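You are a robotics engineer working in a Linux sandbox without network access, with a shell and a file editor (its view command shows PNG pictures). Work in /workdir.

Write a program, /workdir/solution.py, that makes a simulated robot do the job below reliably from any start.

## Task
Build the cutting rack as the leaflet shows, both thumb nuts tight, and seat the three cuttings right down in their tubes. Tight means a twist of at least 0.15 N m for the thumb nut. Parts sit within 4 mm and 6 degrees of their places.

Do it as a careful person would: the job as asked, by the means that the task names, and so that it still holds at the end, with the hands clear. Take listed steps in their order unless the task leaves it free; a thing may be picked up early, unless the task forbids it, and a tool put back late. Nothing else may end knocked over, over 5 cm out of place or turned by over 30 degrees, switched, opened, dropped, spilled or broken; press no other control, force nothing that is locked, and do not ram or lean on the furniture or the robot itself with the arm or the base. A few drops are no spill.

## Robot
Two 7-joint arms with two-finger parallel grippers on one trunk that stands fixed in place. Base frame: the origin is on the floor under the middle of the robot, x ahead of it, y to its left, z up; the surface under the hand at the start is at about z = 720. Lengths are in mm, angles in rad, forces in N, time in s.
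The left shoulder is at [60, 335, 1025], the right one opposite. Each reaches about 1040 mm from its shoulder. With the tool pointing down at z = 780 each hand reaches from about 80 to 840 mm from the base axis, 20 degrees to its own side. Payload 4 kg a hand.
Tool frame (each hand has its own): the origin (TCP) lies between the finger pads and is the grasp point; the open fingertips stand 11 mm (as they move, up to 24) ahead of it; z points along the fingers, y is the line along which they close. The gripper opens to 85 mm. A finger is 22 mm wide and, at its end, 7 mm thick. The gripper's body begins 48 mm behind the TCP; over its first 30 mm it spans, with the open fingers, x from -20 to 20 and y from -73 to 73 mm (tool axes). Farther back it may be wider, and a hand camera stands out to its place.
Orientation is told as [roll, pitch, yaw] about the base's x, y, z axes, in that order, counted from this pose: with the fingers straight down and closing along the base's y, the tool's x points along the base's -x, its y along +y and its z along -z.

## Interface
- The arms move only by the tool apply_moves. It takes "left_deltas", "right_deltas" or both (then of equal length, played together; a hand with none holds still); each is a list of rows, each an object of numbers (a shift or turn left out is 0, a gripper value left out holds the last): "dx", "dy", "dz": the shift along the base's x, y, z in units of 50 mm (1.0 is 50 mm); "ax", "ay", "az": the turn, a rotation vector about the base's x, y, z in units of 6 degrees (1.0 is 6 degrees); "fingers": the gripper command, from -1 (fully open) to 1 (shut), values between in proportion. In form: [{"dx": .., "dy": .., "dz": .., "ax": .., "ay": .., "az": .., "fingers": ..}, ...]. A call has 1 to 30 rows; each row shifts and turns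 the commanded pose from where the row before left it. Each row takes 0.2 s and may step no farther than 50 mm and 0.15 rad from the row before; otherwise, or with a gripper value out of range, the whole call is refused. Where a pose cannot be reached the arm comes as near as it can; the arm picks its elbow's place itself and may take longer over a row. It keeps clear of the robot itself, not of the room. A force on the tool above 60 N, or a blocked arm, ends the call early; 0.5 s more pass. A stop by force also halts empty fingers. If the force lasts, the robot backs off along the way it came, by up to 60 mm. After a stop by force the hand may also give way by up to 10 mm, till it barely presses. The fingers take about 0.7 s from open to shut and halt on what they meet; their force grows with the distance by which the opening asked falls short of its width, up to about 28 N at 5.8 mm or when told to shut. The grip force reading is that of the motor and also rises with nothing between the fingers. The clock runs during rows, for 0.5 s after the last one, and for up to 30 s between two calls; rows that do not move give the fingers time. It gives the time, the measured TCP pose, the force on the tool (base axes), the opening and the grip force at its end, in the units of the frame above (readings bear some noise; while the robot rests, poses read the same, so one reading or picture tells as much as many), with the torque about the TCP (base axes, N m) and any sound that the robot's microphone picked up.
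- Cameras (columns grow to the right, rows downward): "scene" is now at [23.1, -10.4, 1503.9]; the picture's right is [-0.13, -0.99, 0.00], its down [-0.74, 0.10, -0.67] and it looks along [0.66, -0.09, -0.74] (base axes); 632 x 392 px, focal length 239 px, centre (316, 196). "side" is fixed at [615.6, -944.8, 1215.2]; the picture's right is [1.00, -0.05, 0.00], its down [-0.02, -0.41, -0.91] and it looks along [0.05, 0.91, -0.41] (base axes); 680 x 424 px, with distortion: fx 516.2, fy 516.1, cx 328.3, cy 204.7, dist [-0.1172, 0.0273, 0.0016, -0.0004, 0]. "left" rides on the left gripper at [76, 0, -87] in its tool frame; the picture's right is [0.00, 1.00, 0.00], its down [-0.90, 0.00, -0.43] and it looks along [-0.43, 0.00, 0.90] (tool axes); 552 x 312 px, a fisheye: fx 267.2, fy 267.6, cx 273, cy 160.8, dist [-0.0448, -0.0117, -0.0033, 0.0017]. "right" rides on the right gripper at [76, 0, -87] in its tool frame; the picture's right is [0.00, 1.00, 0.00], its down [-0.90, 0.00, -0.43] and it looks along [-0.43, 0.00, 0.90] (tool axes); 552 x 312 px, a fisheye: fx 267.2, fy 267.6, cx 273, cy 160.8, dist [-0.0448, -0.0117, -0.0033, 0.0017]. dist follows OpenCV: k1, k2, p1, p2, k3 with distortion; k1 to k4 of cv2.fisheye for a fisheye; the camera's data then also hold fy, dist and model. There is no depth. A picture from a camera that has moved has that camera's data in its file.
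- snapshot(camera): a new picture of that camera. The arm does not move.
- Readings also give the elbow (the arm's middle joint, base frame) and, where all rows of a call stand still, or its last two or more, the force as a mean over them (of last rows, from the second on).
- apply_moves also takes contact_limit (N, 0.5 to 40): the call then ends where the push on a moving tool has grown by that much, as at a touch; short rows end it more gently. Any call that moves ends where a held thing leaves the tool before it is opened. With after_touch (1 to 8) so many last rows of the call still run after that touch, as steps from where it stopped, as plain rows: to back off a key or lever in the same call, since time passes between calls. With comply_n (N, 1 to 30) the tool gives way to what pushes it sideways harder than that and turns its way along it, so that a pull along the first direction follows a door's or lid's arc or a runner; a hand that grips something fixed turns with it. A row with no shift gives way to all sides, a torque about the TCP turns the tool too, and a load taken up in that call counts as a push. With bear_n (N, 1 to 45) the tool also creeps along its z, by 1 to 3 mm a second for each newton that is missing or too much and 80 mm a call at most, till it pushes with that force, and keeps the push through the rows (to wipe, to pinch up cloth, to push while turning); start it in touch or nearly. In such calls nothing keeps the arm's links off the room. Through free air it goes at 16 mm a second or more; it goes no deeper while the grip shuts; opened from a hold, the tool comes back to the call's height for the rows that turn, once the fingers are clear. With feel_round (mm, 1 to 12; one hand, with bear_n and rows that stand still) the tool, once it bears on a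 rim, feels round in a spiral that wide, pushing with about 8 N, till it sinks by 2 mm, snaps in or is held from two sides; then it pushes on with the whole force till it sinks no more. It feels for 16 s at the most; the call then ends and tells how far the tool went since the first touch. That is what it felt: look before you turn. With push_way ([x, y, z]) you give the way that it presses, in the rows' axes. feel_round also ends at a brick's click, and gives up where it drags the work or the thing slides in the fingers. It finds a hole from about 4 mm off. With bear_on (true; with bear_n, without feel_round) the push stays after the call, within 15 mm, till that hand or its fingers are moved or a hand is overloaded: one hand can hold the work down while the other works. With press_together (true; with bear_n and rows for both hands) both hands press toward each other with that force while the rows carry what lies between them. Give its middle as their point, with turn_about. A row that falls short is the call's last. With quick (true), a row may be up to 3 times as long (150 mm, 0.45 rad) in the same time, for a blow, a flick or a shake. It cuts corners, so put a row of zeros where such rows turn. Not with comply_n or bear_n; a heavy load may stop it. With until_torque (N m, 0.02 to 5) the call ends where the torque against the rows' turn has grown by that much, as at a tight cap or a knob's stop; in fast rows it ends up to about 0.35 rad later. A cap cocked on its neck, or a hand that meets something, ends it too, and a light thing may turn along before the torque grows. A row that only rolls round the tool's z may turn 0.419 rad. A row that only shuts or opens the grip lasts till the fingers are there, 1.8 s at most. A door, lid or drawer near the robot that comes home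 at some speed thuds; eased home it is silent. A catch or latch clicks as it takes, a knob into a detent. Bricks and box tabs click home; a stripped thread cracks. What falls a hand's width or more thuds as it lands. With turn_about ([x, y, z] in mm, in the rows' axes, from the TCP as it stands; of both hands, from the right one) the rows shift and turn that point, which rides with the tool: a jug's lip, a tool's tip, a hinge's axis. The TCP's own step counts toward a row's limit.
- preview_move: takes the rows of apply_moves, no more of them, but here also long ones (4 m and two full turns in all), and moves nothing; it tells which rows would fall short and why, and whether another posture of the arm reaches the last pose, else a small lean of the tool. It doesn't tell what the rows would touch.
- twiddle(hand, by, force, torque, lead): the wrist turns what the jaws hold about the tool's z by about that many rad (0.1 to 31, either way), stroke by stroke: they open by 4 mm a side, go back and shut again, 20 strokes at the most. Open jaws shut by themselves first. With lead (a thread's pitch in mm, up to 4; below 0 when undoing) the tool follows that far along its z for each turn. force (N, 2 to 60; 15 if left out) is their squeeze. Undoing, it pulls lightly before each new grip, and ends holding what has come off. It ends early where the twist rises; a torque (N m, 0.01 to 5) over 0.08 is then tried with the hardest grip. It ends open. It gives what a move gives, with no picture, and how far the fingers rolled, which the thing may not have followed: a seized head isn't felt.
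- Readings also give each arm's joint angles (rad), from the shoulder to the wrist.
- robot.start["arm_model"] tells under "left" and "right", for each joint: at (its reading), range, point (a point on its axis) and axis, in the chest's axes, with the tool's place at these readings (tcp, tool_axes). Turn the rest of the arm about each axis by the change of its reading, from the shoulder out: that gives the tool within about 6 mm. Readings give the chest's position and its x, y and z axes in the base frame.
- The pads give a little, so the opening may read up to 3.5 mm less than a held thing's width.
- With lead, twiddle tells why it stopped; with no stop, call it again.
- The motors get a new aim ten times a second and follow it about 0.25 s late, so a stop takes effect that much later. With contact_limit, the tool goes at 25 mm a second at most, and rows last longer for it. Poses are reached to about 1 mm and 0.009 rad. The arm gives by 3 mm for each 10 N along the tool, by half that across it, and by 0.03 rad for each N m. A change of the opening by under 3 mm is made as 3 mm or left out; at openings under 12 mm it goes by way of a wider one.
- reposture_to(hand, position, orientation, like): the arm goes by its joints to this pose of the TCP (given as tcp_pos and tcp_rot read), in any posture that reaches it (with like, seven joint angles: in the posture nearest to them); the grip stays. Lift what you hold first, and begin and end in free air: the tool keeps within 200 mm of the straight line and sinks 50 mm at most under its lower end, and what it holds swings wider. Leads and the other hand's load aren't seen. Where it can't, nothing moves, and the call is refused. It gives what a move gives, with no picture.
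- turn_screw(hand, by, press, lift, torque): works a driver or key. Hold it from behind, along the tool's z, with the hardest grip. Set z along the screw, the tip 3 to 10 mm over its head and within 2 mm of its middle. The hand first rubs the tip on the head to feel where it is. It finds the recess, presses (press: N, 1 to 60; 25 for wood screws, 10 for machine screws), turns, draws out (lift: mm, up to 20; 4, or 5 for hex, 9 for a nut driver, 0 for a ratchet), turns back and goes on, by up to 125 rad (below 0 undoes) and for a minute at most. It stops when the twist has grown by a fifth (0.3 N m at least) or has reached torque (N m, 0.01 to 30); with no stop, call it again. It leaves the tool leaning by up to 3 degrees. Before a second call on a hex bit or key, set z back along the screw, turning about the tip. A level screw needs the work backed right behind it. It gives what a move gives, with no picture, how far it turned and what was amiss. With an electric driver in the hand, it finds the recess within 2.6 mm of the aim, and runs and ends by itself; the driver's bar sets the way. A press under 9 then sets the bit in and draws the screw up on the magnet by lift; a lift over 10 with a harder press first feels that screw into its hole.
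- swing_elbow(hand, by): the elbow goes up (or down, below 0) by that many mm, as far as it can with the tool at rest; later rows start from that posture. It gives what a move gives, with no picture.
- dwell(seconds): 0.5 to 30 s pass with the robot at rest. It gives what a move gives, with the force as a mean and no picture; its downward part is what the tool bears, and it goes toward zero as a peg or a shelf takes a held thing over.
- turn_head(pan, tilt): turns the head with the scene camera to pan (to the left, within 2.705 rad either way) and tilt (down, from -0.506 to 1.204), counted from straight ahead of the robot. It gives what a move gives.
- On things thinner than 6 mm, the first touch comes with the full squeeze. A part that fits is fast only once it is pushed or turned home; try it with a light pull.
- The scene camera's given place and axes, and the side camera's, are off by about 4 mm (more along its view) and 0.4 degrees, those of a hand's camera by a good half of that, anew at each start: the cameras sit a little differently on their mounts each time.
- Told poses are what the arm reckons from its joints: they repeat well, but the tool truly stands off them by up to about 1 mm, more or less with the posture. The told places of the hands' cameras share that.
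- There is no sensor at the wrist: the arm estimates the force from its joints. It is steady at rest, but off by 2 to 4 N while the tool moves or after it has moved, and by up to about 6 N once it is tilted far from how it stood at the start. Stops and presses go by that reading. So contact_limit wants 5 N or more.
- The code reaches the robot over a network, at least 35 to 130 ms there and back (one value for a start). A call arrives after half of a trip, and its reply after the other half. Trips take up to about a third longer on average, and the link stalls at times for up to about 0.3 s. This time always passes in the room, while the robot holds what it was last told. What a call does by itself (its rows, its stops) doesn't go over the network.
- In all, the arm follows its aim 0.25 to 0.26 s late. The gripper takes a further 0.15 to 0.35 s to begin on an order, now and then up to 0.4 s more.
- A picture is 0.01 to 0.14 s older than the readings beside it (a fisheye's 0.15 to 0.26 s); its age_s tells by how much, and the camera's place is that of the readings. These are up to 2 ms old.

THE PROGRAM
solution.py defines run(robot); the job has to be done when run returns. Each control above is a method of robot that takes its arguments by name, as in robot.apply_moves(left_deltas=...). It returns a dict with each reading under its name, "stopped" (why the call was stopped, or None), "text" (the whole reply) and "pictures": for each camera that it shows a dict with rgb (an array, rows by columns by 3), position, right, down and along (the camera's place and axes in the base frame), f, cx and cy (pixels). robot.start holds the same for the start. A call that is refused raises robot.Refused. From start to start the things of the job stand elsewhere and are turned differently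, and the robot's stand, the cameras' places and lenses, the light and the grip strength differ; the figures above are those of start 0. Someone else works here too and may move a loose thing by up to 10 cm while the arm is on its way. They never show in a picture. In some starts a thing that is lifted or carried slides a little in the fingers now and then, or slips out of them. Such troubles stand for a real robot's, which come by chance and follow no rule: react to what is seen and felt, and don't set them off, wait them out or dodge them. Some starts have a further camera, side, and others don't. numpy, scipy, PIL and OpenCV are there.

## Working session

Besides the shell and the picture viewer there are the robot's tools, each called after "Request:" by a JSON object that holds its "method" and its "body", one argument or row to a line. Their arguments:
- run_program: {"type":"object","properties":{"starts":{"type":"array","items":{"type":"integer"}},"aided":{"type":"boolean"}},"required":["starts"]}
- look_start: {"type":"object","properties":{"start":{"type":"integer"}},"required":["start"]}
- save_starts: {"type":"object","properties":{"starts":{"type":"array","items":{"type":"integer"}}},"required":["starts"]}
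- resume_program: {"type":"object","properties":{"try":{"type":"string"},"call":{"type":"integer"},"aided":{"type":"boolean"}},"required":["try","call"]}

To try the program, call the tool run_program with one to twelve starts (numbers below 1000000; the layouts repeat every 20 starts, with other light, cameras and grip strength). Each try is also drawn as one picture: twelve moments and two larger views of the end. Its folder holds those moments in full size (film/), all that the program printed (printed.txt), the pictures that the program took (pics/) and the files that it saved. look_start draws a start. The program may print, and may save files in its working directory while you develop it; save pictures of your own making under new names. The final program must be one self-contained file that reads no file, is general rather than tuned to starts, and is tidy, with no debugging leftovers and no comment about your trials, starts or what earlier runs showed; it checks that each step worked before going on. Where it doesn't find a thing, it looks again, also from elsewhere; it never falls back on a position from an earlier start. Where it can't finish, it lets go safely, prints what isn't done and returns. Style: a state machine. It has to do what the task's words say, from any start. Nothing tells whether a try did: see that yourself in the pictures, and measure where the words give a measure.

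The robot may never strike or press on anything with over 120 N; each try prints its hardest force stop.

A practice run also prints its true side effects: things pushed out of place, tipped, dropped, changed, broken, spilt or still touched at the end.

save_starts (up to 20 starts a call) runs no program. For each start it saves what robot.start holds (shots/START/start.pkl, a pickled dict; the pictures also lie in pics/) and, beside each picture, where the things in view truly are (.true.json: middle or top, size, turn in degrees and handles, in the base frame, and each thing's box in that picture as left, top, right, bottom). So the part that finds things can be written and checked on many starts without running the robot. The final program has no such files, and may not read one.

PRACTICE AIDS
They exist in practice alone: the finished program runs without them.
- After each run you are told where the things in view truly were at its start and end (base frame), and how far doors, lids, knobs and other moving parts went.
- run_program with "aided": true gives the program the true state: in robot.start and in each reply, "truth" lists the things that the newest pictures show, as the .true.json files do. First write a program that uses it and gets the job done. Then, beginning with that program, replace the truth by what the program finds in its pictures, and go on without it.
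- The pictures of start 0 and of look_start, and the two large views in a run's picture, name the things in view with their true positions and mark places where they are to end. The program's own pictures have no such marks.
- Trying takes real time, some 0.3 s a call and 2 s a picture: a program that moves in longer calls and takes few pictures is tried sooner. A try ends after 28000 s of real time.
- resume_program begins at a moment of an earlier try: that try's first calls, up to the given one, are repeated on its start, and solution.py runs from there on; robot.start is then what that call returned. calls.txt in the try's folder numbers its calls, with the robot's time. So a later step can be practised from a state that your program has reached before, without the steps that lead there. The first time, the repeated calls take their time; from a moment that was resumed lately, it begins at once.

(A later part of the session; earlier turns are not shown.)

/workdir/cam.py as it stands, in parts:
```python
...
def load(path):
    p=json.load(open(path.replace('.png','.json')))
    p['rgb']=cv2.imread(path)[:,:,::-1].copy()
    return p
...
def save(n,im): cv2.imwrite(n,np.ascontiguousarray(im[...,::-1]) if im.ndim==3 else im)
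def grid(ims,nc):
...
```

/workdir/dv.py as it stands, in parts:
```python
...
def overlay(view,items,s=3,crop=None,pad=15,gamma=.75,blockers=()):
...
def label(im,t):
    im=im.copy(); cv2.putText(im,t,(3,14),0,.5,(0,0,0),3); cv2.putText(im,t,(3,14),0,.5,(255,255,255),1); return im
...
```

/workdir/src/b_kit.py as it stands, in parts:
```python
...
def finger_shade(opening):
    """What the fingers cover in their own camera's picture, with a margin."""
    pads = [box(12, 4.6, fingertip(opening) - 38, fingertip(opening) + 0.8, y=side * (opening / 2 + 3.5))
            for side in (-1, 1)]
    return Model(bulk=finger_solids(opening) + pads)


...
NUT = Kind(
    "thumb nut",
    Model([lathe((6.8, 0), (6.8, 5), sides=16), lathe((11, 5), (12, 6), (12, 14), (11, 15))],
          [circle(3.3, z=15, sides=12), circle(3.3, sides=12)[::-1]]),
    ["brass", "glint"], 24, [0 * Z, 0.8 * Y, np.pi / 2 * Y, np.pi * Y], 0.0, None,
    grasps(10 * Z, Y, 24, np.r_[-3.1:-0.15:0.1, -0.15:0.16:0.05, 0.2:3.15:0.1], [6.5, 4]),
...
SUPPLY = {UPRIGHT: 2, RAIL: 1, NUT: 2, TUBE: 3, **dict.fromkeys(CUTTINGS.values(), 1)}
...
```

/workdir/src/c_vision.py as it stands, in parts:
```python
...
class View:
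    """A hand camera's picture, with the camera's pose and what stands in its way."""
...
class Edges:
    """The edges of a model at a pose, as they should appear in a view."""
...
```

```bash
cd /workdir && cut -c1-230 runs/020_start0/log.txt | head -175
```

```text
   0.0 GET_READY 
   0.0     look 0 mount 0.87
   2.1     r repostu 0 {'position': [430, -380, 1000], 'orientation': [0, 0, 0]} -> [ 429.6 -380.1 1000.3] f[   0    0 -100] y0.00 j7 2.8 w85.2 F [0.7, -0.6, 0.1] 
   2.1     look 1 mount 0.90
   5.6     l repostu 0 {'position': [430, 380, 1000], 'orientation': [0, 0, 0]} -> [ 429.9  380.6 1000. ] f[   0    0 -100] y-0.00 j7 2.9 w85.2 F [1.0, -1.5, -1.3] 
   5.6 SURVEY 
  12.2     r apply_m 30  -> [ 589.8 -298.6  959.5] f[ 57   0 -82] y3.14 j7 -0.4 w85.2 F [0.8, -0.8, -0.2] 
  12.2     look 2 mount 0.87
  15.6     r apply_m 13  -> [589.1 -49.9 959.5] f[ 56  -1 -83] y3.14 j7 -1.1 w85.2 F [1.1, -0.9, -0.5] 
  15.6     look 3 mount 0.87
  20.0     r apply_m 18  -> [ 430.8 -380.  1000.2] f[ 29   0 -96] y-2.59 j7 0.8 w85.2 F [0.8, -1.1, -0.4] 
  26.6     l apply_m 30  -> [589.2 198.5 959.4] f[ 56  -1 -83] y3.14 j7 -0.8 w85.2 F [-1.4, 0.9, -0.1] 
  26.6     look 4 mount 0.90
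  26.6       search base 1 4.8s 0.71 [719 -75 752] t0; 0.22 [982 283 752] t0
  26.6       search upright 1 1.3s 0.72 [704 236 745] t1; 0.68 [704 161 745] t0
  26.6       search rail 1 2.2s 0.69 [849 -75 745] t0
  26.6       search thumb nut 1 0.4s 0.68 [609 160 731] t1; 0.62 [608 237 731] t0; 0.04 [606 -98 732] t0; 0.03 [612 -38 732] t0
  26.6       search tube 1 0.4s 0.42 [ 700 -360  733] t1; 0.39 [ 700 -290  733] t1; 0.26 [ 705 -309  733] t1
  26.6       search green cutting 1 0.4s 0.49 [ 613 -364  780] t1
  26.6       search pink cutting 1 0.3s 0.60 [ 613 -429  778] t1
  26.6       search yellow cutting 1 0.3s 0.42 [ 614 -296  780] t0
  38.8     l apply_m 7  -> [679.5 226.4 942.2] f[ 48   0 -88] y3.14 j7 -0.5 w85.2 F [-0.7, -0.9, -0.4] 
  38.8     look 5 mount 0.90
  42.6     l apply_m 15  -> [430.5 379.6 999.9] f[ 30   0 -95] y2.61 j7 0.7 w85.2 F [-0.2, -0.2, -0.4] 
  47.8     r apply_m 23  -> [677.7  36.7 941.9] f[ 48   0 -88] y-3.14 j7 -0.8 w85.2 F [-0.9, -0.1, -0.6] 
  47.8     look 6 
  51.0     r apply_m 12  -> [ 680.  -185.3  942.6] f[ 48   0 -88] y-3.14 j7 -0.5 w85.2 F [-0.2, -0.3, -0.5] 
  51.0     look 7 
  54.2     r apply_m 12  -> [ 678.2 -405.1  942.5] f[ 48   0 -88] y3.13 j7 0.1 w85.2 F [0.1, -1.0, -0.4] 
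  54.2     look 8 
  54.2       search tube 1 0.5s 0.53 [ 700 -429  733] t1; 0.23 [ 697 -457  734] t2; 0.17 [ 699 -260  733] t1; 0.00 [ 700 -289  732] t1
  54.2       search tube 2 1.4s 0.39 [700 400 732] t91; 0.34 [727 399 737] t93
  54.2 READ_LEAFLET 
  60.4     r apply_m 17  -> [ 849.5 -114.8  922.9] f[ 98   0 -22] y-3.14 j7 -0.2 w85.2 F [0.4, -2.3, 0.2] 
  60.4     look 9 
  62.4     r apply_m 6  -> [ 888.6 -165.4  912. ] f[ 96   0 -27] y3.14 j7 -0.2 w85.2 F [0.2, -1.3, -0.4] 
  62.4     look 10 
  62.4        ['green cutting', 'pink cutting', 'yellow cutting']
  62.4 PLAN_MOVE right upright
  62.4       plan right 0.17 [697.7 160.7 793.6] [ 56.   0. -83.] [ 712.5 -164.9  801. ] [ 56.  -0. -83.] ruled out [0, 0]
  62.4 APPROACH right upright
  64.5     r apply_m 1  -> [ 888.7 -165.4  912.2] f[ 96   0 -27] y3.14 j7 -0.2 w42.0 F [0.3, -1.3, -0.4] 
  69.0     r apply_m 19  -> [673.1 160.8 830.6] f[ 56   0 -83] y-3.14 j7 -0.6 w42.0 F [1.2, -0.5, 0.1] 
  69.0     look 11 
  69.0       fit upright 0.68 [704.1 159.4 744.5] moved [-0.2 -1.3 -0.4] [-0.5 -0.7 -0.1] tilt 0.8 TRUE [703.0, 160.0, 777.0] err [ 0.7 -0.3 -1. ] yaw -90.0 tilt 0
  69.0       fit upright 0.70 [703.9 159.  744.3] moved [-0.4 -1.8 -0.5] [-1.  -0.5 -0.2] tilt 1.0 TRUE [703.0, 160.0, 777.0] err [ 0.7 -0.5 -1.2] yaw -90.0 tilt 0
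  69.0 PICK right upright
  70.2     r apply_m 2  -> [676.5 159.7 822.7] f[ 56   0 -83] y-3.14 j7 -0.6 w42.0 F [0.8, -0.3, 1.3] 
  73.4     r apply_m 13 {'contact_limit': 7} -> [696.8 159.8 792.1] f[ 56   1 -83] y-3.13 j7 -0.6 w42.0 F [-0.1, -0.8, 0.1] 
  75.1     r apply_m 1  -> [696.8 159.7 792.3] f[ 56   1 -83] y-3.13 j7 -0.6 w14.0 F [-0.2, -0.8, 0.1] 
  75.1 ALIGN right upright
  79.2     r apply_m 17  -> [ 712.4 -165.1  836.9] f[ 56   0 -83] y3.14 j7 0.3 w14.0 F [0.9, 0.0, 0.2] 
  79.2     look 12 
  79.2       fit upright 0.77 [ 718.9 -165.2  790.1] moved [-0.2 -0.1  2. ] [-0.2 -0.2 -0.1] tilt 0.3 TRUE [719.0, -165.0, 822.0] err [-0.3 -0.1 -0.4] yaw -90.0 tilt 0
  79.2       fit upright 0.76 [ 718.8 -165.3  790.2] moved [-0.2 -0.1  2.1] [-0.3 -0.2 -0.1] tilt 0.4 TRUE [719.0, -165.0, 822.0] err [-0.3 -0.1 -0.3] yaw -90.0 tilt 0
  79.2       fit rack 0.77 [718.5 -74.7 751.4] moved [-0.8  0.3 -0.9] [-0.1  0.   0.4] tilt 0.1 
  80.6     r apply_m 3  -> [ 712.8 -165.1  824.5] f[ 56   0 -83] y-3.13 j7 0.3 w14.0 F [1.3, -1.8, 0.4] 
  80.6 INSERT right upright
  83.0     r apply_m 12 {'contact_limit': 7} -> [ 713.2 -164.8  809.9] f[ 56   0 -83] y-3.13 j7 0.3 w14.0 F [1.4, -1.8, -0.1] stopped in row 9 (right hand): the force on the tool changed by as much as was asked; the 
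  91.0     r apply_m 2 {'bear_n': 8, 'feel_round': 3, 'push_way': [0, 0, -1]} -> [ 709.7 -167.1  798.9] f[ 58   1 -81] y3.14 j7 0.3 w14.0 F [1.6, -0.5, 0.5] stopped in row 2 (right hand): it sank and bears again, or is held from t
  91.0     look 13 
  91.0       fit upright 0.81 [ 717.  -166.6  752.2] moved [-0.1 -0.  -0.1] [-0.   0.1 -0.1] tilt 1.3 TRUE [716.0, -167.0, 784.0] err [ 0.3  0.1 -0.3] yaw -90.0 tilt 1
  91.0       fit upright 0.81 [ 717.1 -166.6  752.2] moved [-0.   0.  -0.1] [ 0.   0.1 -0.1] tilt 1.4 TRUE [716.0, -167.0, 784.0] err [ 0.3  0.1 -0.3] yaw -90.0 tilt 1
  92.4     r apply_m 1  -> [ 709.6 -167.1  798.7] f[ 58   1 -81] y3.14 j7 0.3 w42.0 F [1.3, -1.2, 0.0] 
  94.0     r apply_m 5  -> [ 683.5 -167.4  835.4] f[ 58   1 -81] y3.14 j7 0.3 w42.0 F [0.6, -0.4, -0.3] 
  94.0 VERIFY right upright
  94.0     look 14 
  94.0       fit rack 0.76 [717.7 -75.8 752.2] moved [-1.6 -0.9 -0. ] [-0.2 -0.   0.1] tilt 0.2 
  94.0       fit upright 0.78 [ 717.9 -165.4  753.1] moved [0.3 0.4 0.6] [ 1.2 -0.4  0.3] tilt 1.1 TRUE [717.0, -166.0, 783.0] err [0.7 0.  1.6] yaw -90.0 tilt 0
  94.0       fit upright 0.77 [ 718.1 -165.3  751. ] moved [ 0.5  0.5 -1.5] [ 1.2 -0.8  0.4] tilt 1.3 TRUE [717.0, -166.0, 783.0] err [ 0.6  0.1 -0.5] yaw -90.0 tilt 0
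  94.0 PLAN_MOVE left upright
  94.0       plan left 0.10 [698.7 236.2 793.9] [ 48.  -1. -88.] [713.9  15.1 801.6] [ 48.  -0. -88.] ruled out [0, 0]
  94.0 APPROACH left upright
  98.7     r apply_m 18  -> [ 429.3 -380.3 1000.4] f[ 30   0 -96] y-2.60 j7 0.8 w42.0 F [1.2, -0.6, -0.2] 
 100.9     l apply_m 1  -> [430.6 379.5 999.9] f[ 30   0 -95] y2.61 j7 0.7 w42.0 F [-0.5, -0.2, -0.3] 
 104.9     l apply_m 17  -> [677.1 236.3 832.7] f[ 48  -1 -88] y3.14 j7 -0.5 w42.0 F [-1.2, -1.2, -1.0] 
 104.9     look 15 
 104.9       fit upright 0.74 [703.3 236.2 745.8] moved [-0.9  0.5  1.2] [0.8 0.1 0. ] tilt 0.3 TRUE [703.0, 235.0, 777.0] err [0.5 1.1 0.3] yaw -90.0 tilt 0
 104.9       fit upright 0.73 [703.3 236.5 746. ] moved [-1.   0.8  1.5] [ 1.1  0.2 -0. ] tilt 0.6 TRUE [703.0, 235.0, 777.0] err [0.4 1.2 0.5] yaw -90.0 tilt 0
 104.9 PICK left upright
 106.1     l apply_m 2  -> [680.7 236.9 826.5] f[ 48   0 -88] y-3.13 j7 -0.5 w42.0 F [-1.4, -1.4, -0.4] 
 109.3     l apply_m 13 {'contact_limit': 7} -> [698.  235.5 794.8] f[ 47  -1 -88] y-3.13 j7 -0.5 w42.0 F [-1.2, -0.1, 0.3] 
 111.3     l apply_m 1  -> [698.1 235.5 795. ] f[ 47  -2 -88] y-3.14 j7 -0.5 w14.0 F [-0.4, -0.1, -1.1] 
 111.3 ALIGN left upright
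 114.5     l apply_m 13  -> [713.7  15.6 838.7] f[ 48   0 -88] y3.14 j7 -0.8 w14.0 F [-0.3, 0.2, -0.4] 
 114.5     look 16 
 114.5       fit upright 0.83 [719.3  16.  789.4] moved [-0.3  0.2  0. ] [ 0.3 -0.5  0.3] tilt 0.9 TRUE [718.0, 15.0, 821.0] err [ 0.9  0.7 -0.1] yaw -90.0 tilt 1
 114.5       fit upright 0.83 [719.4  16.  789.5] moved [-0.2  0.2  0.1] [ 0.3 -0.6  0.3] tilt 1.0 TRUE [718.0, 15.0, 821.0] err [ 0.9  0.7 -0. ] yaw -90.0 tilt 1
 114.5       fit rack 0.77 [718.8 -75.2 752.8] moved [-0.6 -0.2  0.5] [ 0.1 -0.1 -0.1] tilt 0.1 
 116.0     l apply_m 3  -> [714.7  15.4 828.5] f[ 48   0 -88] y3.14 j7 -0.8 w14.0 F [-0.7, -0.3, -1.5] 
 116.0 INSERT left upright
 118.3     l apply_m 12 {'contact_limit': 7} -> [713.6  14.5 813.8] f[ 47  -1 -88] y3.13 j7 -0.8 w14.0 F [-1.5, -0.2, -0.3] stopped in row 9 (left hand): the force on the tool changed by as much as was asked; the c
 121.8     l apply_m 2 {'bear_n': 8, 'feel_round': 3, 'push_way': [0, 0, -1]} -> [713.   14.5 801.2] f[ 47   0 -88] y3.13 j7 -0.8 w14.0 F [0.2, -0.2, 0.7] stopped in row 2 (left hand): it sank and bears again, or is held from two 
 121.8     look 17 
 121.8       fit upright 0.80 [718.1  14.8 751.9] moved [ 0.1 -0.   0.1] [-0.1 -0.1 -0.1] tilt 0.4 TRUE [718.0, 13.0, 784.0] err [ 0.   1.6 -0.6] yaw -91.0 tilt 0
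 121.8       fit upright 0.80 [718.1  14.8 752. ] moved [ 0.1 -0.1  0.1] [-0.2 -0.  -0.1] tilt 0.4 TRUE [718.0, 13.0, 784.0] err [ 0.   1.6 -0.5] yaw -91.0 tilt 0
 123.2     l apply_m 1  -> [713.   14.5 801.1] f[ 47   0 -88] y3.13 j7 -0.8 w42.0 F [0.6, -0.8, 0.0] 
 124.6     l apply_m 4  -> [692.   14.8 840.4] f[ 47   0 -88] y3.13 j7 -0.8 w42.0 F [-0.1, -1.6, -0.7] 
 124.6 VERIFY left upright
 124.6     look 18 
 124.6       fit rack 0.77 [718.4 -74.9 752.9] moved [-1.   0.1  0.7] [ 0.1 -0.1  0. ] tilt 0.1 
 124.6       fit upright 0.76 [718.4  15.8 751.5] moved [-0.2  0.7 -1.5] [ 1.  -0.1 -0.4] tilt 1.1 TRUE [718.0, 14.0, 783.0] err [0.3 1.2 0. ] yaw -91.0 tilt 0
 124.6       fit upright 0.76 [718.3  16.1 751.3] moved [-0.2  0.9 -1.7] [ 1.3 -0.1 -0.4] tilt 1.3 TRUE [718.0, 14.0, 783.0] err [ 0.3  1.3 -0.2] yaw -91.0 tilt 0
 124.6 PLAN_MOVE rail
 124.6       plan right 1.96 [ 846.5 -105.   762.6] [ 19.  47. -86.] [ 716.4 -105.1  828. ] [ 19.  48. -86.] ruled out [0, 0]
 124.6 APPROACH rail
 130.5     l apply_m 23  -> [ 430.3  380.1 1000.8] f[ 29   0 -96] y2.60 j7 0.8 w42.0 F [-0.5, -0.9, 0.1] 
 131.8     r apply_m 1  -> [ 429.4 -380.1 1000.3] f[ 29   0 -96] y-2.60 j7 0.8 w70.8 F [1.1, 0.1, -0.8] 
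 137.3     r apply_m 24  -> [ 838.7 -126.   800.6] f[ 19  47 -86] y-1.52 j7 1.7 w70.8 F [1.3, 0.1, -1.0] 
 137.3     look 19 
 137.3       fit rail 0.79 [847.9 -74.5 745.4] moved [-1.5  0.4  0.8] [ 0.8 -1.7  0.4] tilt 1.5 TRUE [848.0, -75.0, 749.0] err [-0.2  0.4  1.4] yaw -90.0 tilt 0
 137.3       fit rail 0.79 [847.9 -74.5 745.4] moved [-1.5  0.5  0.8] [ 0.8 -1.8  0.4] tilt 1.6 TRUE [848.0, -75.0, 749.0] err [-0.2  0.4  1.4] yaw -90.0 tilt 0
 137.3 PICK rail
 138.5     r apply_m 2  -> [ 838.5 -120.5  793.9] f[ 19  47 -86] y-1.51 j7 1.7 w70.8 F [0.5, -0.2, -1.5] 
 141.7     r apply_m 13 {'contact_limit': 7} -> [ 844.5 -106.   762. ] f[ 18  47 -86] y-1.51 j7 1.6 w70.8 F [2.1, -0.6, -1.5] 
 143.7     r apply_m 1  -> [ 844.9 -106.2  762.4] f[ 18  47 -86] y-1.51 j7 1.6 w43.2 F [1.7, 0.2, -2.0] 
 143.7 ALIGN rail
 146.9     r apply_m 12  -> [ 666.5 -104.7  868.8] f[ 19  48 -86] y-1.51 j7 2.0 w43.2 F [2.2, 0.1, -1.5] 
 146.9     look 20 
 146.9       fit rail 0.82 [669.4 -73.5 850.8] moved [ 0.1  1.  -0.3] [ 0.7 -0.4  0. ] tilt 0.9 TRUE [669.0, -74.0, 855.0] err [0.4 0.5 0.8] yaw -90.0 tilt 1
 146.9       fit rail 0.82 [669.4 -73.5 850.7] moved [ 0.1  1.  -0.3] [ 0.7 -0.5  0. ] tilt 0.9 TRUE [669.0, -74.0, 855.0] err [0.4 0.4 0.7] yaw -90.0 tilt 1
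 146.9       fit rack 0.85 [717.  -75.6 752.5] moved [-2.3 -0.7  0.2] [ 0. -0. -0.] tilt 0.0 
 146.9       fit upright 0.87 [ 716.7 -165.6  752.4] moved [-0.1 -0.  -0. ] [ 0. -0.  0.] tilt 0.1 TRUE [717.0, -166.0, 783.0] err [-0.4  0.3  0.9] yaw -90.0 tilt 0
 146.9       fit upright 0.83 [717.3  14.4 752.5] moved [0.  0.1 0. ] [ 0. -0. -0.] tilt 0.1 TRUE [718.0, 14.0, 783.0] err [-0.7  0.4  1. ] yaw -91.0 tilt 0
 148.8     r apply_m 5  -> [ 713.6 -106.8  860. ] f[ 19  47 -86] y-1.52 j7 1.9 w43.2 F [0.9, 0.3, -1.8] 
 148.8 INSERT rail
 152.2     r apply_m 14 {'contact_limit': 7} -> [ 714.6 -106.4  828.5] f[ 19  47 -86] y-1.52 j7 1.9 w43.2 F [0.2, -0.1, 3.0] 
 152.2     look 21 
 152.2       fit rail 0.88 [717.8 -75.4 810. ] moved [ 0.2 -0.  -0.1] [-0.2 -1.  -0.1] tilt 1.2 TRUE [718.0, -76.0, 815.0] err [-0.3  0.6  0. ] yaw -90.0 tilt 0
 152.2       fit rail 0.88 [717.8 -75.4 810. ] moved [ 0.3 -0.  -0.1] [-0.2 -1.1 -0.1] tilt 1.3 TRUE [718.0, -76.0, 815.0] err [-0.3  0.6  0. ] yaw -90.0 tilt 0
 154.2     r apply_m 1  -> [ 714.6 -106.5  828.5] f[ 19  47 -86] y-1.52 j7 1.9 w71.2 F [1.2, 0.0, -1.1] 
 155.7     r apply_m 4  -> [ 705.9 -128.7  864.4] f[ 19  47 -86] y-1.52 j7 1.9 w71.2 F [1.3, 0.0, -1.6] 
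 155.7 VERIFY rail
 155.7     look 22 
 155.7       fit rack 0.71 [717.1 -75.  752.6] moved [-2.3 -0.1  0.3] [ 0.1  0.1 -0.1] tilt 0.1 
 155.7       fit rail 0.87 [718.  -75.3 809.8] moved [ 0.9 -0.2 -0.8] [ 0.1 -3.2  0. ] tilt 3.1 TRUE [718.0, -76.0, 815.0] err [-0.2  0.6 -0.2] yaw -90.0 tilt 0
 155.7       fit rail 0.87 [718.1 -75.3 809.8] moved [ 0.9 -0.2 -0.8] [ 0.1 -3.7  0. ] tilt 3.6 TRUE [718.0, -76.0, 815.0] err [-0.2  0.6 -0.2] yaw -90.0 tilt 0
 155.7 PLAN_MOVE right thumb nut
 155.7       plan right 0.44 [603.7 155.  759.8] [ 27.  26. -92.] [ 711.6 -166.9  854.6] [ 38.  10. -92.] ruled out [0, 0]
 155.7 APPROACH right thumb nut
 158.5     r apply_m 1  -> [ 706.  -128.5  864.2] f[ 19  47 -86] y-1.52 j7 1.9 w52.0 F [1.3, 0.0, -1.6] 
 162.3     r apply_m 16  -> [591.4 143.8 801.5] f[ 28  27 -92] y-2.36 j7 0.6 w52.0 F [0.8, -0.7, -1.1] 
 162.3     look 23 
 162.3       fit thumb nut 0.71 [607.6 160.6 731.7] moved [-1.5  0.4  0.2] [1.5 1.3 0.1] tilt 1.6 TRUE [608.0, 160.0, 739.0] err [-0.2  0.5  0.2] yaw -90.0 tilt 0
 162.3       fit thumb nut 0.76 [606.7 162.1 732.8] moved [-2.3  1.9  1.4] [7.5 5.1 1.2] tilt 8.6 TRUE [608.0, 160.0, 739.0] err [-0.6  1.2  1.2] yaw -90.0 tilt 0
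 162.3 PICK right thumb nut
 163.6     r apply_m 2  -> [593.6 145.5 791.9] f[ 27  26 -93] y-2.36 j7 0.6 w52.0 F [1.3, 0.0, -0.7] 
 166.8     r apply_m 13 {'contact_limit': 7} -> [602.  155.1 760.3] f[ 28  26 -93] y-2.36 j7 0.5 w52.0 F [0.7, -0.7, -0.7] 
 168.2     r apply_m 1  -> [602.  155.1 760.3] f[ 28  26 -93] y-2.36 j7 0.5 w23.2 F [1.1, -0.5, -0.4] 
 168.2 ALIGN right thumb nut
 172.4     r apply_m 18  -> [ 711.1 -167.2  880. ] f[ 38  10 -92] y-2.88 j7 0.6 w23.2 F [1.0, 0.1, -1.0] 
 172.4     look 24 
 172.4       fit thumb nut 0.66 [ 719.7 -164.7  852.1] moved [1.1 0.3 0.4] [ 1.  -2.8  0.1] tilt 3.1 TRUE [719.0, -165.0, 859.0] err [0.3 0.1 0.6] yaw -119.0 tilt 1
 172.4       fit thumb nut 0.71 [ 711.9 -166.9  848.8] moved [-6.7 -1.8 -2.9] [-6.6 23.7 -0.2] tilt 24.5 TRUE [719.0, -165.0, 859.0] err [-4.1 -1.  -3.4] yaw -119.0 tilt 1
 172.4       fit rack 0.80 [717.7 -75.2 751.9] moved [-1.7 -0.3 -0.4] [-0.1 -0.1 -0.2] tilt 0.1 
 172.4       fit upright 0.85 [ 717.3 -165.6  752. ] moved [ 0.1 -0.4  0. ] [ 0.1 -0.  -0.1] tilt 0.1 TRUE [717.0, -166.0, 783.0] err [0.2 0.4 0.5] yaw -90.0 tilt 0
 174.1     r apply_m 4  -> [ 709.6 -167.8  879.1] f[ 34   9 -94] y-2.88 j7 0.5 w23.2 F [1.4, -0.7, 0.1] 
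 174.1     look 25 
 174.1       fit thumb nut 0.66 [ 716.7 -166.   852.6] moved [-0.3 -0.1  1.8] [-0.5  2.6 -0. ] tilt 2.1 TRUE [716.0, -166.0, 858.0] err [0.9 0.1 2.1] yaw -119.0 tilt 2
 174.1       fit thumb nut 0.73 [ 708.9 -167.9  849.1] moved [-8.1 -2.  -1.7] [-7.1 28.9 -0. ] tilt 29.3 TRUE [716.0, -166.0, 858.0] err [-3.5 -1.  -2.3] yaw -119.0 tilt 2
 174.1       fit rack 0.80 [717.7 -75.9 752. ] moved [-1.7 -0.9 -0.3] [-0.1 -0.1 -0.2] tilt 0.2 
 174.1       fit upright 0.84 [ 717.3 -166.   752.2] moved [ 0.1 -0.2  0. ] [ 0. -0. -0.] tilt 0.1 TRUE [717.0, -166.0, 783.0] err [0.2 0.  0.7] yaw -90.0 tilt 0
 175.8     r apply_m 4  -> [ 709.7 -167.7  877.6] f[ 37   9 -92] y-2.89 j7 0.5 w23.2 F [1.9, 0.1, -0.6] 
 175.8     look 26 
 175.8       fit thumb nut 0.65 [ 718.2 -165.7  850.6] moved [ 0.4  0.1 -0.8] [ 0.4 -2.2  0. ] tilt 2.3 TRUE [717.0, -166.0, 857.0] err [0.9 0.2 1.1] yaw -120.0 tilt 0
 175.8       fit thumb nut 0.73 [ 711.9 -167.2  846.4] moved [-5.9 -1.3 -5. ] [-4.4 18.3 -0.2] tilt 18.8 TRUE [717.0, -166.0, 857.0] err [-2.8 -0.6 -3.5] yaw -120.0 tilt 0
 175.8       fit rack 0.79 [717.7 -75.9 751.8] moved [-1.7 -0.9 -0.5] [-0.1 -0.1 -0.2] tilt 0.1 
 175.8       fit upright 0.84 [ 717.3 -166.2  751.9] moved [ 0.2 -0.3  0. ] [ 0.1 -0.  -0.1] tilt 0.1 TRUE [717.0, -166.0, 783.0] err [ 0.3 -0.2  0.4] yaw -90.0 tilt 0
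 177.2     r apply_m 3  -> [ 709.3 -168.1  868.1] f[ 33   8 -94] y-2.88 j7 0.5 w23.2 F [-0.2, -0.7, -0.7] 
 177.2 INSERT right thumb nut
 179.4     r apply_m 8 {'contact_limit': 7} -> [ 710.7 -167.5  854.4] f[ 34   8 -94] y-2.88 j7 0.5 w23.2 F [-2.0, -0.3, 4.9] 
 179.4     look 27 
 179.4       fit thumb nut 0.66 [ 718.5 -165.6  826.5] moved [ 0.2  0.1 -0.7] [ 0.5 -1.9  0. ] tilt 2.4 TRUE [718.0, -166.0, 833.0] err [0.2 0.3 1. ] yaw -120.0 tilt 0
 179.4       fit thumb nut 0.68 [ 719.8 -165.3  825.8] moved [ 1.4  0.4 -1.4] [  3.4 -11.    0.2] tilt 11.9 TRUE [718.0, -166.0, 833.0] err [0.3 0.3 0.1] yaw -120.0 tilt 0
 181.3     r apply_m 1  -> [ 710.7 -167.5  854.5] f[ 35   8 -93] y-2.88 j7 0.5 w51.6 F [0.2, -0.1, -0.5] 
```

```bash
cd /workdir && cut -c1-260 runs/020_start0/log.txt | sed -n 176,235p
```

```text
 182.9     r apply_m 5  -> [ 694.2 -171.9  892.5] f[ 34   8 -94] y-2.88 j7 0.5 w51.6 F [0.5, -1.1, 0.3] 
 182.9 VERIFY right thumb nut
 182.9     look 28 
 182.9       fit rack 0.72 [718.3 -75.3 752. ] moved [-1.  -0.4 -0.2] [-0.  -0.1  0.2] tilt 0.1 
 182.9       fit thumb nut 0.68 [ 718.6 -165.1  825.5] moved [ 0.3  0.2 -0.5] [ 0.7 -1.4 -0. ] tilt 1.6 TRUE [717.0, -166.0, 833.0] err [1.4 0.8 0. ] yaw -120.0 tilt 0
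 182.9       fit thumb nut 0.73 [ 716.4 -165.7  820.7] moved [-1.8 -0.4 -5.4] [-0.7  4.1  0.2] tilt 4.1 TRUE [717.0, -166.0, 833.0] err [-0.   0.4 -4.8] yaw -120.0 tilt 0
 182.9 FASTEN right thumb nut
 184.3     r apply_m 1  -> [ 694.3 -171.8  892.5] f[ 34   8 -94] y-2.88 j7 0.5 w40.4 F [0.4, -1.1, 0.2] 
 186.6     r apply_m 8  -> [ 718.7 -165.8  893.6] f[   0    1 -100] y-3.14 j7 -0.0 w40.4 F [-0.8, -0.4, -0.7] 
 186.6     look 29 
 186.6       fit thumb nut 0.81 [ 719.  -165.7  828.8] moved [ 0.4 -0.6  3.3] [-0.1  1.   0. ] tilt 0.7 TRUE [717.0, -166.0, 833.0] err [1.9 0.2 3.3] yaw -120.0 tilt 0
 186.6       fit thumb nut 0.82 [ 719.5 -165.8  829.8] moved [ 0.9 -0.6  4.3] [-0.1  0.9  0.4] tilt 0.8 TRUE [717.0, -166.0, 833.0] err [2.4 0.1 4.3] yaw -120.0 tilt 0
 187.8     r apply_m 2  -> [ 719.  -164.9  884.5] f[   0    0 -100] y-3.14 j7 -0.0 w40.4 F [0.0, 0.9, -1.0] 
 191.0     r apply_m 13 {'contact_limit': 7} -> [ 718.4 -166.2  847.7] f[   0    0 -100] y3.14 j7 -0.0 w40.4 F [0.1, 0.4, -0.5] 
 225.6     r twiddle 0 {'by': 8, 'force': 15, 'torque': 0.3, 'lead': 1.0} -> [ 718.1 -164.7  846.7] f[   0   -1 -100] y1.42 j7 -1.8 w35.6 F [0.2, 0.3, 0.6]  fingers rolled: 7.994
 226.6     r apply_m 2  -> [ 719.3 -165.9  848.4] f[   0    0 -100] y1.42 j7 -1.8 w35.6 F [0.3, -0.6, -0.2] 
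 269.7     r twiddle 0 {'by': 8, 'force': 15, 'torque': 0.3, 'lead': 1.0} -> [ 718.6 -165.7  848. ] f[   0    0 -100] y2.84 j7 -0.5 w35.6 F [0.5, 0.9, -0.3]  fingers rolled: 7.994
 270.7     r apply_m 2  -> [ 718.7 -165.4  849.4] f[   0    0 -100] y2.84 j7 -0.5 w35.6 F [0.6, 0.5, 0.0] 
 305.4     r twiddle 0 {'by': 8, 'force': 15, 'torque': 0.3, 'lead': 1.0} -> [ 717.8 -163.8  848.3] f[   1    0 -100] y1.12 j7 -2.1 w35.6 F [0.8, 0.4, -0.9]  fingers rolled: 7.994
 306.4     r apply_m 2  -> [ 718.5 -166.1  848.9] f[   0    0 -100] y1.12 j7 -2.1 w35.6 F [0.0, -0.8, -0.9] 
 350.0     r twiddle 0 {'by': 8, 'force': 15, 'torque': 0.3, 'lead': 1.0} -> [ 719.6 -164.9  847.8] f[  -1   -1 -100] y2.55 j7 -0.8 w35.6 F [-0.9, -0.5, -0.1]  fingers rolled: 7.994
 351.0     r apply_m 2  -> [ 719.1 -165.7  849.1] f[   0    0 -100] y2.55 j7 -0.8 w35.6 F [-0.4, 0.0, -0.7] 
 391.4     r twiddle 0 {'by': 8, 'force': 15, 'torque': 0.3, 'lead': 1.0} -> [ 719.9 -165.1  848.9] f[   0    0 -100] y-2.90 j7 -0.0 w35.6 F [1.3, -1.3, -0.5] the twist at the wrist rose to the torque asked for fingers rolled: 6.196
 392.4     r apply_m 2  -> [ 719.  -165.   849.2] f[   0    0 -100] y-2.90 j7 -0.0 w35.6 F [1.2, -1.2, -0.1] 
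 405.1     r twiddle 0 {'by': 8, 'force': 15, 'torque': 0.3, 'lead': 1.0} -> [ 718.7 -164.7  849.3] f[   0    0 -100] y2.85 j7 -0.5 w35.6 F [1.4, -0.4, -0.2] the twist at the wrist rose to the torque asked for fingers rolled: 0.384
 406.1     r apply_m 2  -> [ 719.6 -166.3  848.9] f[   0    0 -100] y2.85 j7 -0.5 w35.6 F [1.9, -0.5, -1.3] 
 418.8     r twiddle 0 {'by': 8, 'force': 15, 'torque': 0.3, 'lead': 1.0} -> [ 720.  -166.5  849. ] f[   0    0 -100] y2.31 j7 -1.0 w35.6 F [0.6, -0.5, -0.7] the twist at the wrist rose to the torque asked for fingers rolled: 0.384
 419.8     r apply_m 2  -> [ 718.9 -165.4  848.9] f[   0    0 -100] y2.31 j7 -1.0 w35.6 F [0.5, -0.6, -1.4] 
 432.5     r twiddle 0 {'by': 8, 'force': 15, 'torque': 0.3, 'lead': 1.0} -> [ 718.7 -165.8  848.4] f[   0    0 -100] y1.77 j7 -1.5 w35.6 F [-0.8, 0.1, -0.7] the twist at the wrist rose to the torque asked for fingers rolled: 0.384
 433.5     r apply_m 2  -> [ 718.7 -165.8  848.5] f[   0    0 -100] y1.77 j7 -1.5 w35.6 F [-0.9, 0.2, -0.8] 
 446.2     r twiddle 0 {'by': 8, 'force': 15, 'torque': 0.3, 'lead': 1.0} -> [ 718.4 -165.7  848.6] f[   0    0 -100] y1.24 j7 -2.0 w35.6 F [1.8, -0.5, -0.6] the twist at the wrist rose to the torque asked for fingers rolled: 0.384
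 447.2     r apply_m 2  -> [ 718.4 -165.7  848.6] f[   0    0 -100] y1.24 j7 -2.0 w35.6 F [1.7, -0.5, -0.7] 
 448.4     r apply_m 1  -> [ 718.4 -165.7  848.6] f[   0    0 -100] y1.24 j7 -2.0 w44.8 F [1.7, -0.5, -0.6] 
 449.8     r apply_m 4  -> [ 718.2 -166.2  894.3] f[   0    0 -100] y1.24 j7 -2.0 w44.8 F [1.8, -1.1, -0.4] 
 449.8 PRINT right thumb nut: the nut does not get tight
 449.8 SURVEY right thumb nut
 451.3     r apply_m 1  -> [ 718.2 -166.1  894.2] f[   0    0 -100] y1.24 j7 -2.0 w84.8 F [1.8, -1.1, -0.3] 
 455.9     r apply_m 20  -> [ 679.4 -404.2  942.1] f[ 48   0 -88] y-3.14 j7 0.1 w84.8 F [-0.2, -2.0, -0.2] 
 455.9     look 30 
 459.1     r apply_m 12  -> [ 679.7 -184.4  941.3] f[ 48   0 -88] y-3.14 j7 -0.4 w84.8 F [1.2, 0.3, -0.5] 
 459.1     look 31 
 462.3     r apply_m 12  -> [678.7  35.6 942.4] f[ 48   0 -88] y-3.14 j7 -0.8 w84.8 F [0.5, -0.3, -0.4] 
 462.3     look 32 
 467.6     r apply_m 23  -> [ 431.5 -380.3 1000.4] f[ 29   0 -96] y-2.60 j7 0.8 w84.8 F [0.8, -1.3, -0.6] 
 469.1     l apply_m 1  -> [ 430.3  380.3 1000.8] f[ 29   0 -96] y2.60 j7 0.8 w85.2 F [-0.4, -0.2, 0.1] 
 472.7     l apply_m 15  -> [680.  225.2 941.9] f[ 48   0 -88] y3.14 j7 -0.3 w85.2 F [-1.5, -0.6, -0.6] 
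 472.7     look 33 
 472.7       search thumb nut 1 0.7s 0.54 [ 719 -165  821] t1; 0.09 [842 -39 732] t0; 0.08 [729  67 732] t0; 0.03 [846 -79 732] t0
 472.7       search thumb nut 4 3.3s 0.53 [566 377 724] t47; 0.51 [608 377 724] t47; 0.48 [567 416 725] t48; 0.43 [607 421 724] t47; 0.37 [650 422 721] t1
 472.7 PLAN_MOVE right thumb nut
 472.7       plan right 0.14 [ 712.2 -166.3  846.9] [ 38.   9. -92.] [ 712.6 -166.7  852.3] [ 38.  10. -92.] ruled out [0, 0]
 472.7 APPROACH right thumb nut
 480.7     l apply_m 15  -> [430.1 380.  999.6] f[ 30   0 -95] y2.60 j7 0.8 w85.2 F [-0.5, -2.2, -1.1] 
 482.0     r apply_m 1  -> [ 431.5 -380.5 1000.5] f[ 29   0 -96] y-2.61 j7 0.8 w51.6 F [0.6, -1.0, 0.0] 
 486.2     r apply_m 18  -> [ 695.4 -170.6  887.6] f[ 37   9 -92] y-2.88 j7 0.1 w51.6 F [1.3, -0.8, -1.3] 
 486.2     look 34 
 486.2       fit thumb nut 0.69 [ 719.3 -164.6  819.8] moved [ 0.6  0.2 -1. ] [ 0.2 -2.6  0.1] tilt 2.6 TRUE [718.0, -165.0, 827.0] err [1.  0.4 0.3] yaw -147.0 tilt 0
 486.2       fit thumb nut 0.72 [ 718.3 -162.6  817.3] moved [-0.4  2.2 -3.6] [ 7.9  0.4 -0.4] tilt 7.3 TRUE [718.0, -165.0, 827.0] err [ 0.3  1.4 -2.3] yaw -147.0 tilt 0
 486.2 PICK right thumb nut
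 487.4     r apply_m 2  -> [ 698.9 -169.   878.2] f[ 38   9 -92] y-2.88 j7 0.1 w51.6 F [1.3, -0.5, -0.2] 
```

```bash
cd /workdir && cat > dw.py <<'EOF'
"""offline helpers for harness runs"""
from dv import *
KINDS={k.name:k for k in SUPPLY}
_r={}
def R(run):
    if run not in _r:
        if len(_r)>3: _r.clear()
        _r[run]=pickle.load(open(f'/workdir/runs/{run}/views.pkl','rb'))
    return _r[run]
def W(run,i):
    e=R(run)[i]; p=dict(e['pic']); p['rgb']=cv2.imdecode(p['rgb'],1)
    v=View(p,e['cam'],[(finger_shade(round(e['opening'])),e['tool'])]); v.e=e; v.tool=e['tool']; return v
def sheet(run,ids,name,cols=3,s=.75,gamma=.75):
    ims=[]
    for i in ids:
        v=W(run,i); im=(255*(v.rgb/255.)**gamma).astype(np.uint8)
        ims.append(label(cv2.resize(im,None,fx=s,fy=s,interpolation=cv2.INTER_AREA),f"{i} {v.e['tag']} {v.e['step']}"))
    save(name,grid(ims,cols))
EOF
grep -n "def save" -A4 cam.py; grep -n "def grid" -A8 cam.py; python3 -c "
from dw import *
sheet('020_start0',[2,3,4,9,10,12,20,24,28],'a')"
```

```text
26:def save(n,im): cv2.imwrite(n,np.ascontiguousarray(im[...,::-1]) if im.ndim==3 else im)
27-def grid(ims,nc):
28-    h=max(i.shape[0] for i in ims);w=max(i.shape[1] for i in ims)
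29-    nr=(len(ims)+nc-1)//nc
30-    G=np.zeros((nr*h,nc*w,3),np.uint8)
27:def grid(ims,nc):
28-    h=max(i.shape[0] for i in ims);w=max(i.shape[1] for i in ims)
29-    nr=(len(ims)+nc-1)//nc
30-    G=np.zeros((nr*h,nc*w,3),np.uint8)
31-    for k,i in enumerate(ims):
32-        if i.ndim==2: i=np.dstack([i]*3)
33-        G[(k//nc)*h:(k//nc)*h+i.shape[0],(k%nc)*w:(k%nc)*w+i.shape[1]]=i
34-    return GTraceback (most recent call last):
  File "<string>", line 3, in <module>
    sheet('020_start0',[2,3,4,9,10,12,20,24,28],'a')
    ~~~~~^^^^^^^^^^^^^^^^^^^^^^^^^^^^^^^^^^^^^^^^^^^
  File "/workdir/dw.py", line 18, in sheet
    save(name,grid(ims,cols))
    ~~~~^^^^^^^^^^^^^^^^^^^^^
  File "/workdir/cam.py", line 26, in save
    def save(n,im): cv2.imwrite(n,np.ascontiguousarray(im[...,::-1]) if im.ndim==3 else im)
                    ~~~~~~~~~~~^^^^^^^^^^^^^^^^^^^^^^^^^^^^^^^^^^^^^^^^^^^^^^^^^^^^^^^^^^^^
cv2.error: OpenCV(4.12.0) /io/opencv/modules/imgcodecs/src/loadsave.cpp:1051: error: (-2:Unspecified error) could not find a writer for the specified extension in function 'imwrite_'
```

```bash
cd /workdir && sed -i "s#save(name,grid(ims,cols))#save(f'/workdir/v/{name}.png',grid(ims,cols))#" dw.py && python3 -c "
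from dw import *
sheet('020_start0',[2,3,4,9,10,12,20,24,28],'a',s=.7)"
```

```text
(no output)
```

View /workdir/v/a.png

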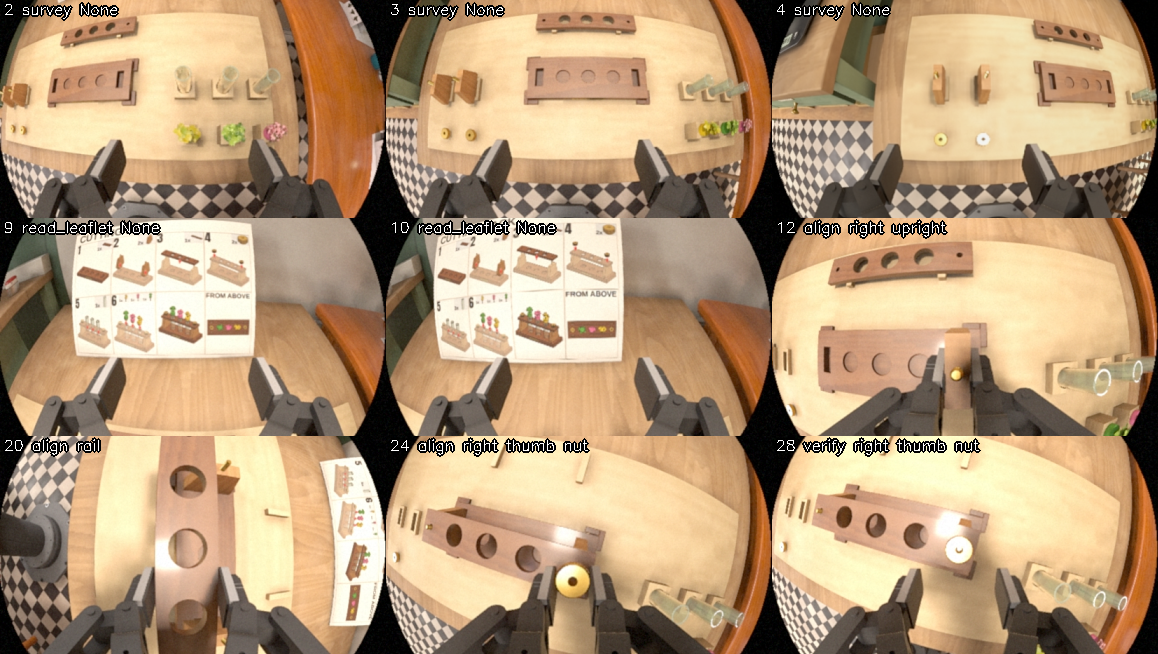

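```bash
cd /workdir && python3 -c "
from dw import *
ims=[]
for i in (23,24,27,28,29,34):
    v=W('020_start0',i); f=[f for f in v.e['fits'] if f[0]=='thumb nut'][0]
    o=overlay(v,[(NUT.model,f[2])],s=250,pad=8,gamma=1.2); 
    U=Edges(NUT.model,f[2],v).pixels; x0,y0=(U.min(0)-8).astype(int); x1,y1=(U.max(0)+8).astype(int)
    raw=cv2.resize(v.rgb[y0:y1,x0:x1],o.shape[1::-1],interpolation=cv2.INTER_CUBIC)
    ims.append((label(raw,str(i)),o))
save('v/a.png',grid([a for a,b in ims[:5]]+[b for a,b in ims[:5]],5))"
```

```text
(no output)
```

View /workdir/v/a.png

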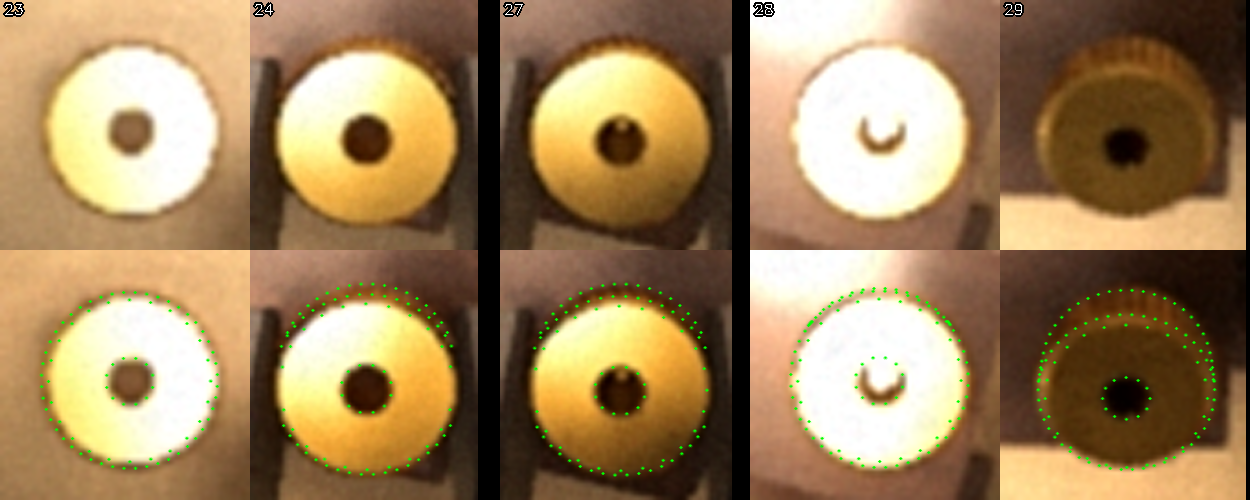

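```bash
cd /workdir && cat old/e17.py; cut -c1-200 runs/019_start0/printed.txt | head -70; tail -14 runs/018_start0/printed.txt | cut -c1-160
```

```text
def run(robot):
    x=X(robot)
    x.call('reposture_to',hand='right',position=[520,-340,1010],orientation=[0,0,0],like=[-.65,.66,-1.15,1.47,.6,1.4,2.6])
    def err(h,p,r):
        p0,r0=x.pose(h); return np.r_[np.array(p)-p0,(rpy(r)*r0.inv()).as_rotvec()]
    def row(e): return dict(zip(('dx','dy','dz','ax','ay','az'),map(float,np.r_[e[:3]/50,e[3:]/np.radians(6)])))
    def pr(t,e): print(t,np.round(e[:3],1),np.round(e[3:]*1000).astype(int))
    for h,p,r in (('left',[712,15,850],E(-.55)),('right',[712,-100,860],E(-.2,0,-1.57)),('right',[700,-75,870],E(-1.45,0,-3.14))):
        if h=='right': x.go('left',[450,350,1000])
        p=np.array(p,float); x.go(h,p+[0,0,30],r)
        for mode in('plain','hop3','hop8'):
            x.go(h,p+[-20,10,30],r); x.go(h,p+[0,0,20],r); x.go(h,p,r,step=8); pr(h+' '+mode,err(h,p,r))
            for k in range(3):
                e=err(h,p,r); up={'plain':0,'hop3':3,'hop8':8}[mode]; u=np.array([0,0,up,0,0,0.])
                x.call('apply_moves',**{h+'_deltas':[row(e+u),{},row(-u/2),row(-u/2)] if up else [row(e)]}); pr('    ',err(h,p,r))
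            x.call('apply_moves',**{h+'_deltas':[{'dz':-2/50}]*2}); pr('  -4',err(h,p-[0,0,4],r))
            x.call('apply_moves',**{h+'_deltas':[{'dz':-2/50}]*5}); pr('  -14',err(h,p-[0,0,14],r))
left plain [ 0.2  0.3 -0.5] [ 3  0 -3]
     [ 0.1 -0.7 -0.1] [3 0 5]
     [-0.4  0.7  0.5] [-6  0  5]
     [-0.4  0.3 -1. ] [ 3  0 -5]
  -4 [ 0.4 -0.1  0. ] [ 2 -2 -4]
  -14 [0.  0.2 0.3] [ 3 -2 -3]
left hop3 [0.2 0.4 0. ] [ 3  0 -3]
     [-0.3 -0.7  0.7] [3 0 4]
     [ 0.3  0.9 -0.6] [ 3  0 -3]
     [-0.1 -0.4  0.8] [-4  0  1]
  -4 [-0.3 -0.3  0. ] [-3  0  2]
  -14 [ 0.4 -0.1  0. ] [-3  0  2]
left hop8 [ 0.2  0.2 -0.3] [ 3  1 -5]
     [-0.4 -0.3  0.4] [ 3  0 -5]
     [ 0.3 -0.1 -0.1] [-6  2  3]
     [ 0.1  0.1 -0.1] [3 0 4]
  -4 [ 0.   0.  -0.2] [3 1 4]
  -14 [-0.3  0.1  0. ] [3 0 4]
right plain [-0.7 -0.6 -0.7] [-2  1 -3]
     [ 0.5 -0.1  0.4] [ 7 -1  6]
     [-0.5  0.1  0.3] [-2  1 -3]
     [-0.6  0.3 -0.8] [-2  1 -3]
  -4 [ 0.1 -0.3  0.1] [-2  1 -3]
  -14 [ 0.8 -0.3 -0.3] [-2  1 -3]
right hop3 [0.3 0.1 0.4] [ 0 -3 -3]
     [-0.8 -0.5  0.6] [1 6 6]
     [ 0.2  0.3 -0.5] [ 0 -3 -2]
     [ 0.1  0.1 -0.4] [ 0 -3 -2]
  -4 [-0.2 -0.2  0. ] [ 0 -3 -2]
  -14 [ 0.2 -0.2  0.1] [ 0 -5 -3]
right hop8 [-0.4 -0.3  0.6] [ 2  1 -3]
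     [ 0.4 -0.1  0.2] [ 2  1 -3]
     [-0.3  0.2  0. ] [2 1 6]
     [ 0.7 -0.5  0.4] [-7  1 -3]
  -4 [ 0.6  0.4 -0.4] [-7  1 -3]
  -14 [ 0.1 -0.3  0.2] [-7  1 -3]
right plain [0.2 0.1 0.3] [ 1 -5  0]
     [ 0.2 -0.7 -1.2] [2 4 1]
     [0.1 0.6 0.4] [ 0 -5 -2]
     [ 0.  -0.3  0.1] [-8  4  1]
  -4 [0.1 0.5 0.2] [-7  4  1]
  -14 [-0.2 -0.4 -0.4] [-7  6  0]
right hop3 [-0.3  0.  -0.2] [-1 -3 -5]
     [-0.2 -0.1  0. ] [-1 -3  6]
     [-0.3  0.  -0.3] [-1 -3 -3]
     [ 0.8 -0.3  0. ] [ 1  6 -4]
  -4 [0.7 0.2 0.2] [ 1  6 -4]
  -14 [0.8 0.1 0.4] [ 1  6 -6]
right hop8 [-0.3 -1.   0.2] [ 1 -1  0]
     [ 0.2  0.3 -0.3] [1 0 0]
     [ 0.4  0.3 -0.1] [1 0 0]
     [-0.3 -0.4 -0.3] [ 1  0 -1]
  -4 [-0.4  0.1  0.3] [ 1 -2  0]
  -14 [-0.6 -0.7  0.1] [ 1 -1 -2]
 t 5.2 left [711.3, 15.5, 899.7] [-0.002, -0.55, -0.002] F [-0.3, 0.1, 0.3] T [-0.03, 0.17, -0.02] w 85.2 0.2 stop 
 t 6.4 left [711.3, 15.5, 899.7] [-0.002, -0.55, -0.002] F [-0.4, 0.1, 0.1] T [-0.02, 0.15, -0.03] w 85.2 0.1 stop 
 t 7.5 left [711.3, 15.5, 899.7] [-0.002, -0.55, -0.002] F [-0.2, -0.1, 0.1] T [0.01, 0.17, -0.02] w 85.2 0.2 stop 
{'stopped': None, 'text': 'taken', 'taken': '', 'truth': [{'name': 'rack upright', 'centre': [703.0, 235.0, 777.0], 'size': [14.0, 64.0, 91.0], 'yaw': -90.0, 't
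[0.3, 0, 0] 8.7 [712.2, 15.4, 899.4] [-0.002, -0.55, -0.002]
[0.3, 0, 0] 9.7 [712.2, 15.4, 899.6] [-0.002, -0.55, -0.002]
[0.3, 0, 0] 10.7 [712.2, 15.5, 899.5] [-0.002, -0.55, -0.002]
[-0.3, 0, 0] 11.7 [712.2, 15.4, 899.5] [-0.002, -0.55, -0.002]
[-0.3, 0, 0] 12.7 [712.2, 15.4, 899.5] [-0.002, -0.55, -0.002]
[0, 0.3, 0] 13.8 [712.2, 15.5, 899.5] [-0.002, -0.55, -0.002]
[0, 0.3, 0] 14.8 [712.2, 15.4, 899.5] [-0.002, -0.55, -0.002]
[0, -0.3, 0] 15.9 [712.2, 15.5, 899.5] [-0.002, -0.55, -0.002]
[0, 0, -20] 17.7 [711.3, 15.1, 879.8] [-0.002, -0.55, -0.002]
[0, 0, 20] 19.5 [711.7, 15.8, 900.1] [-0.002, -0.55, -0.002]
```

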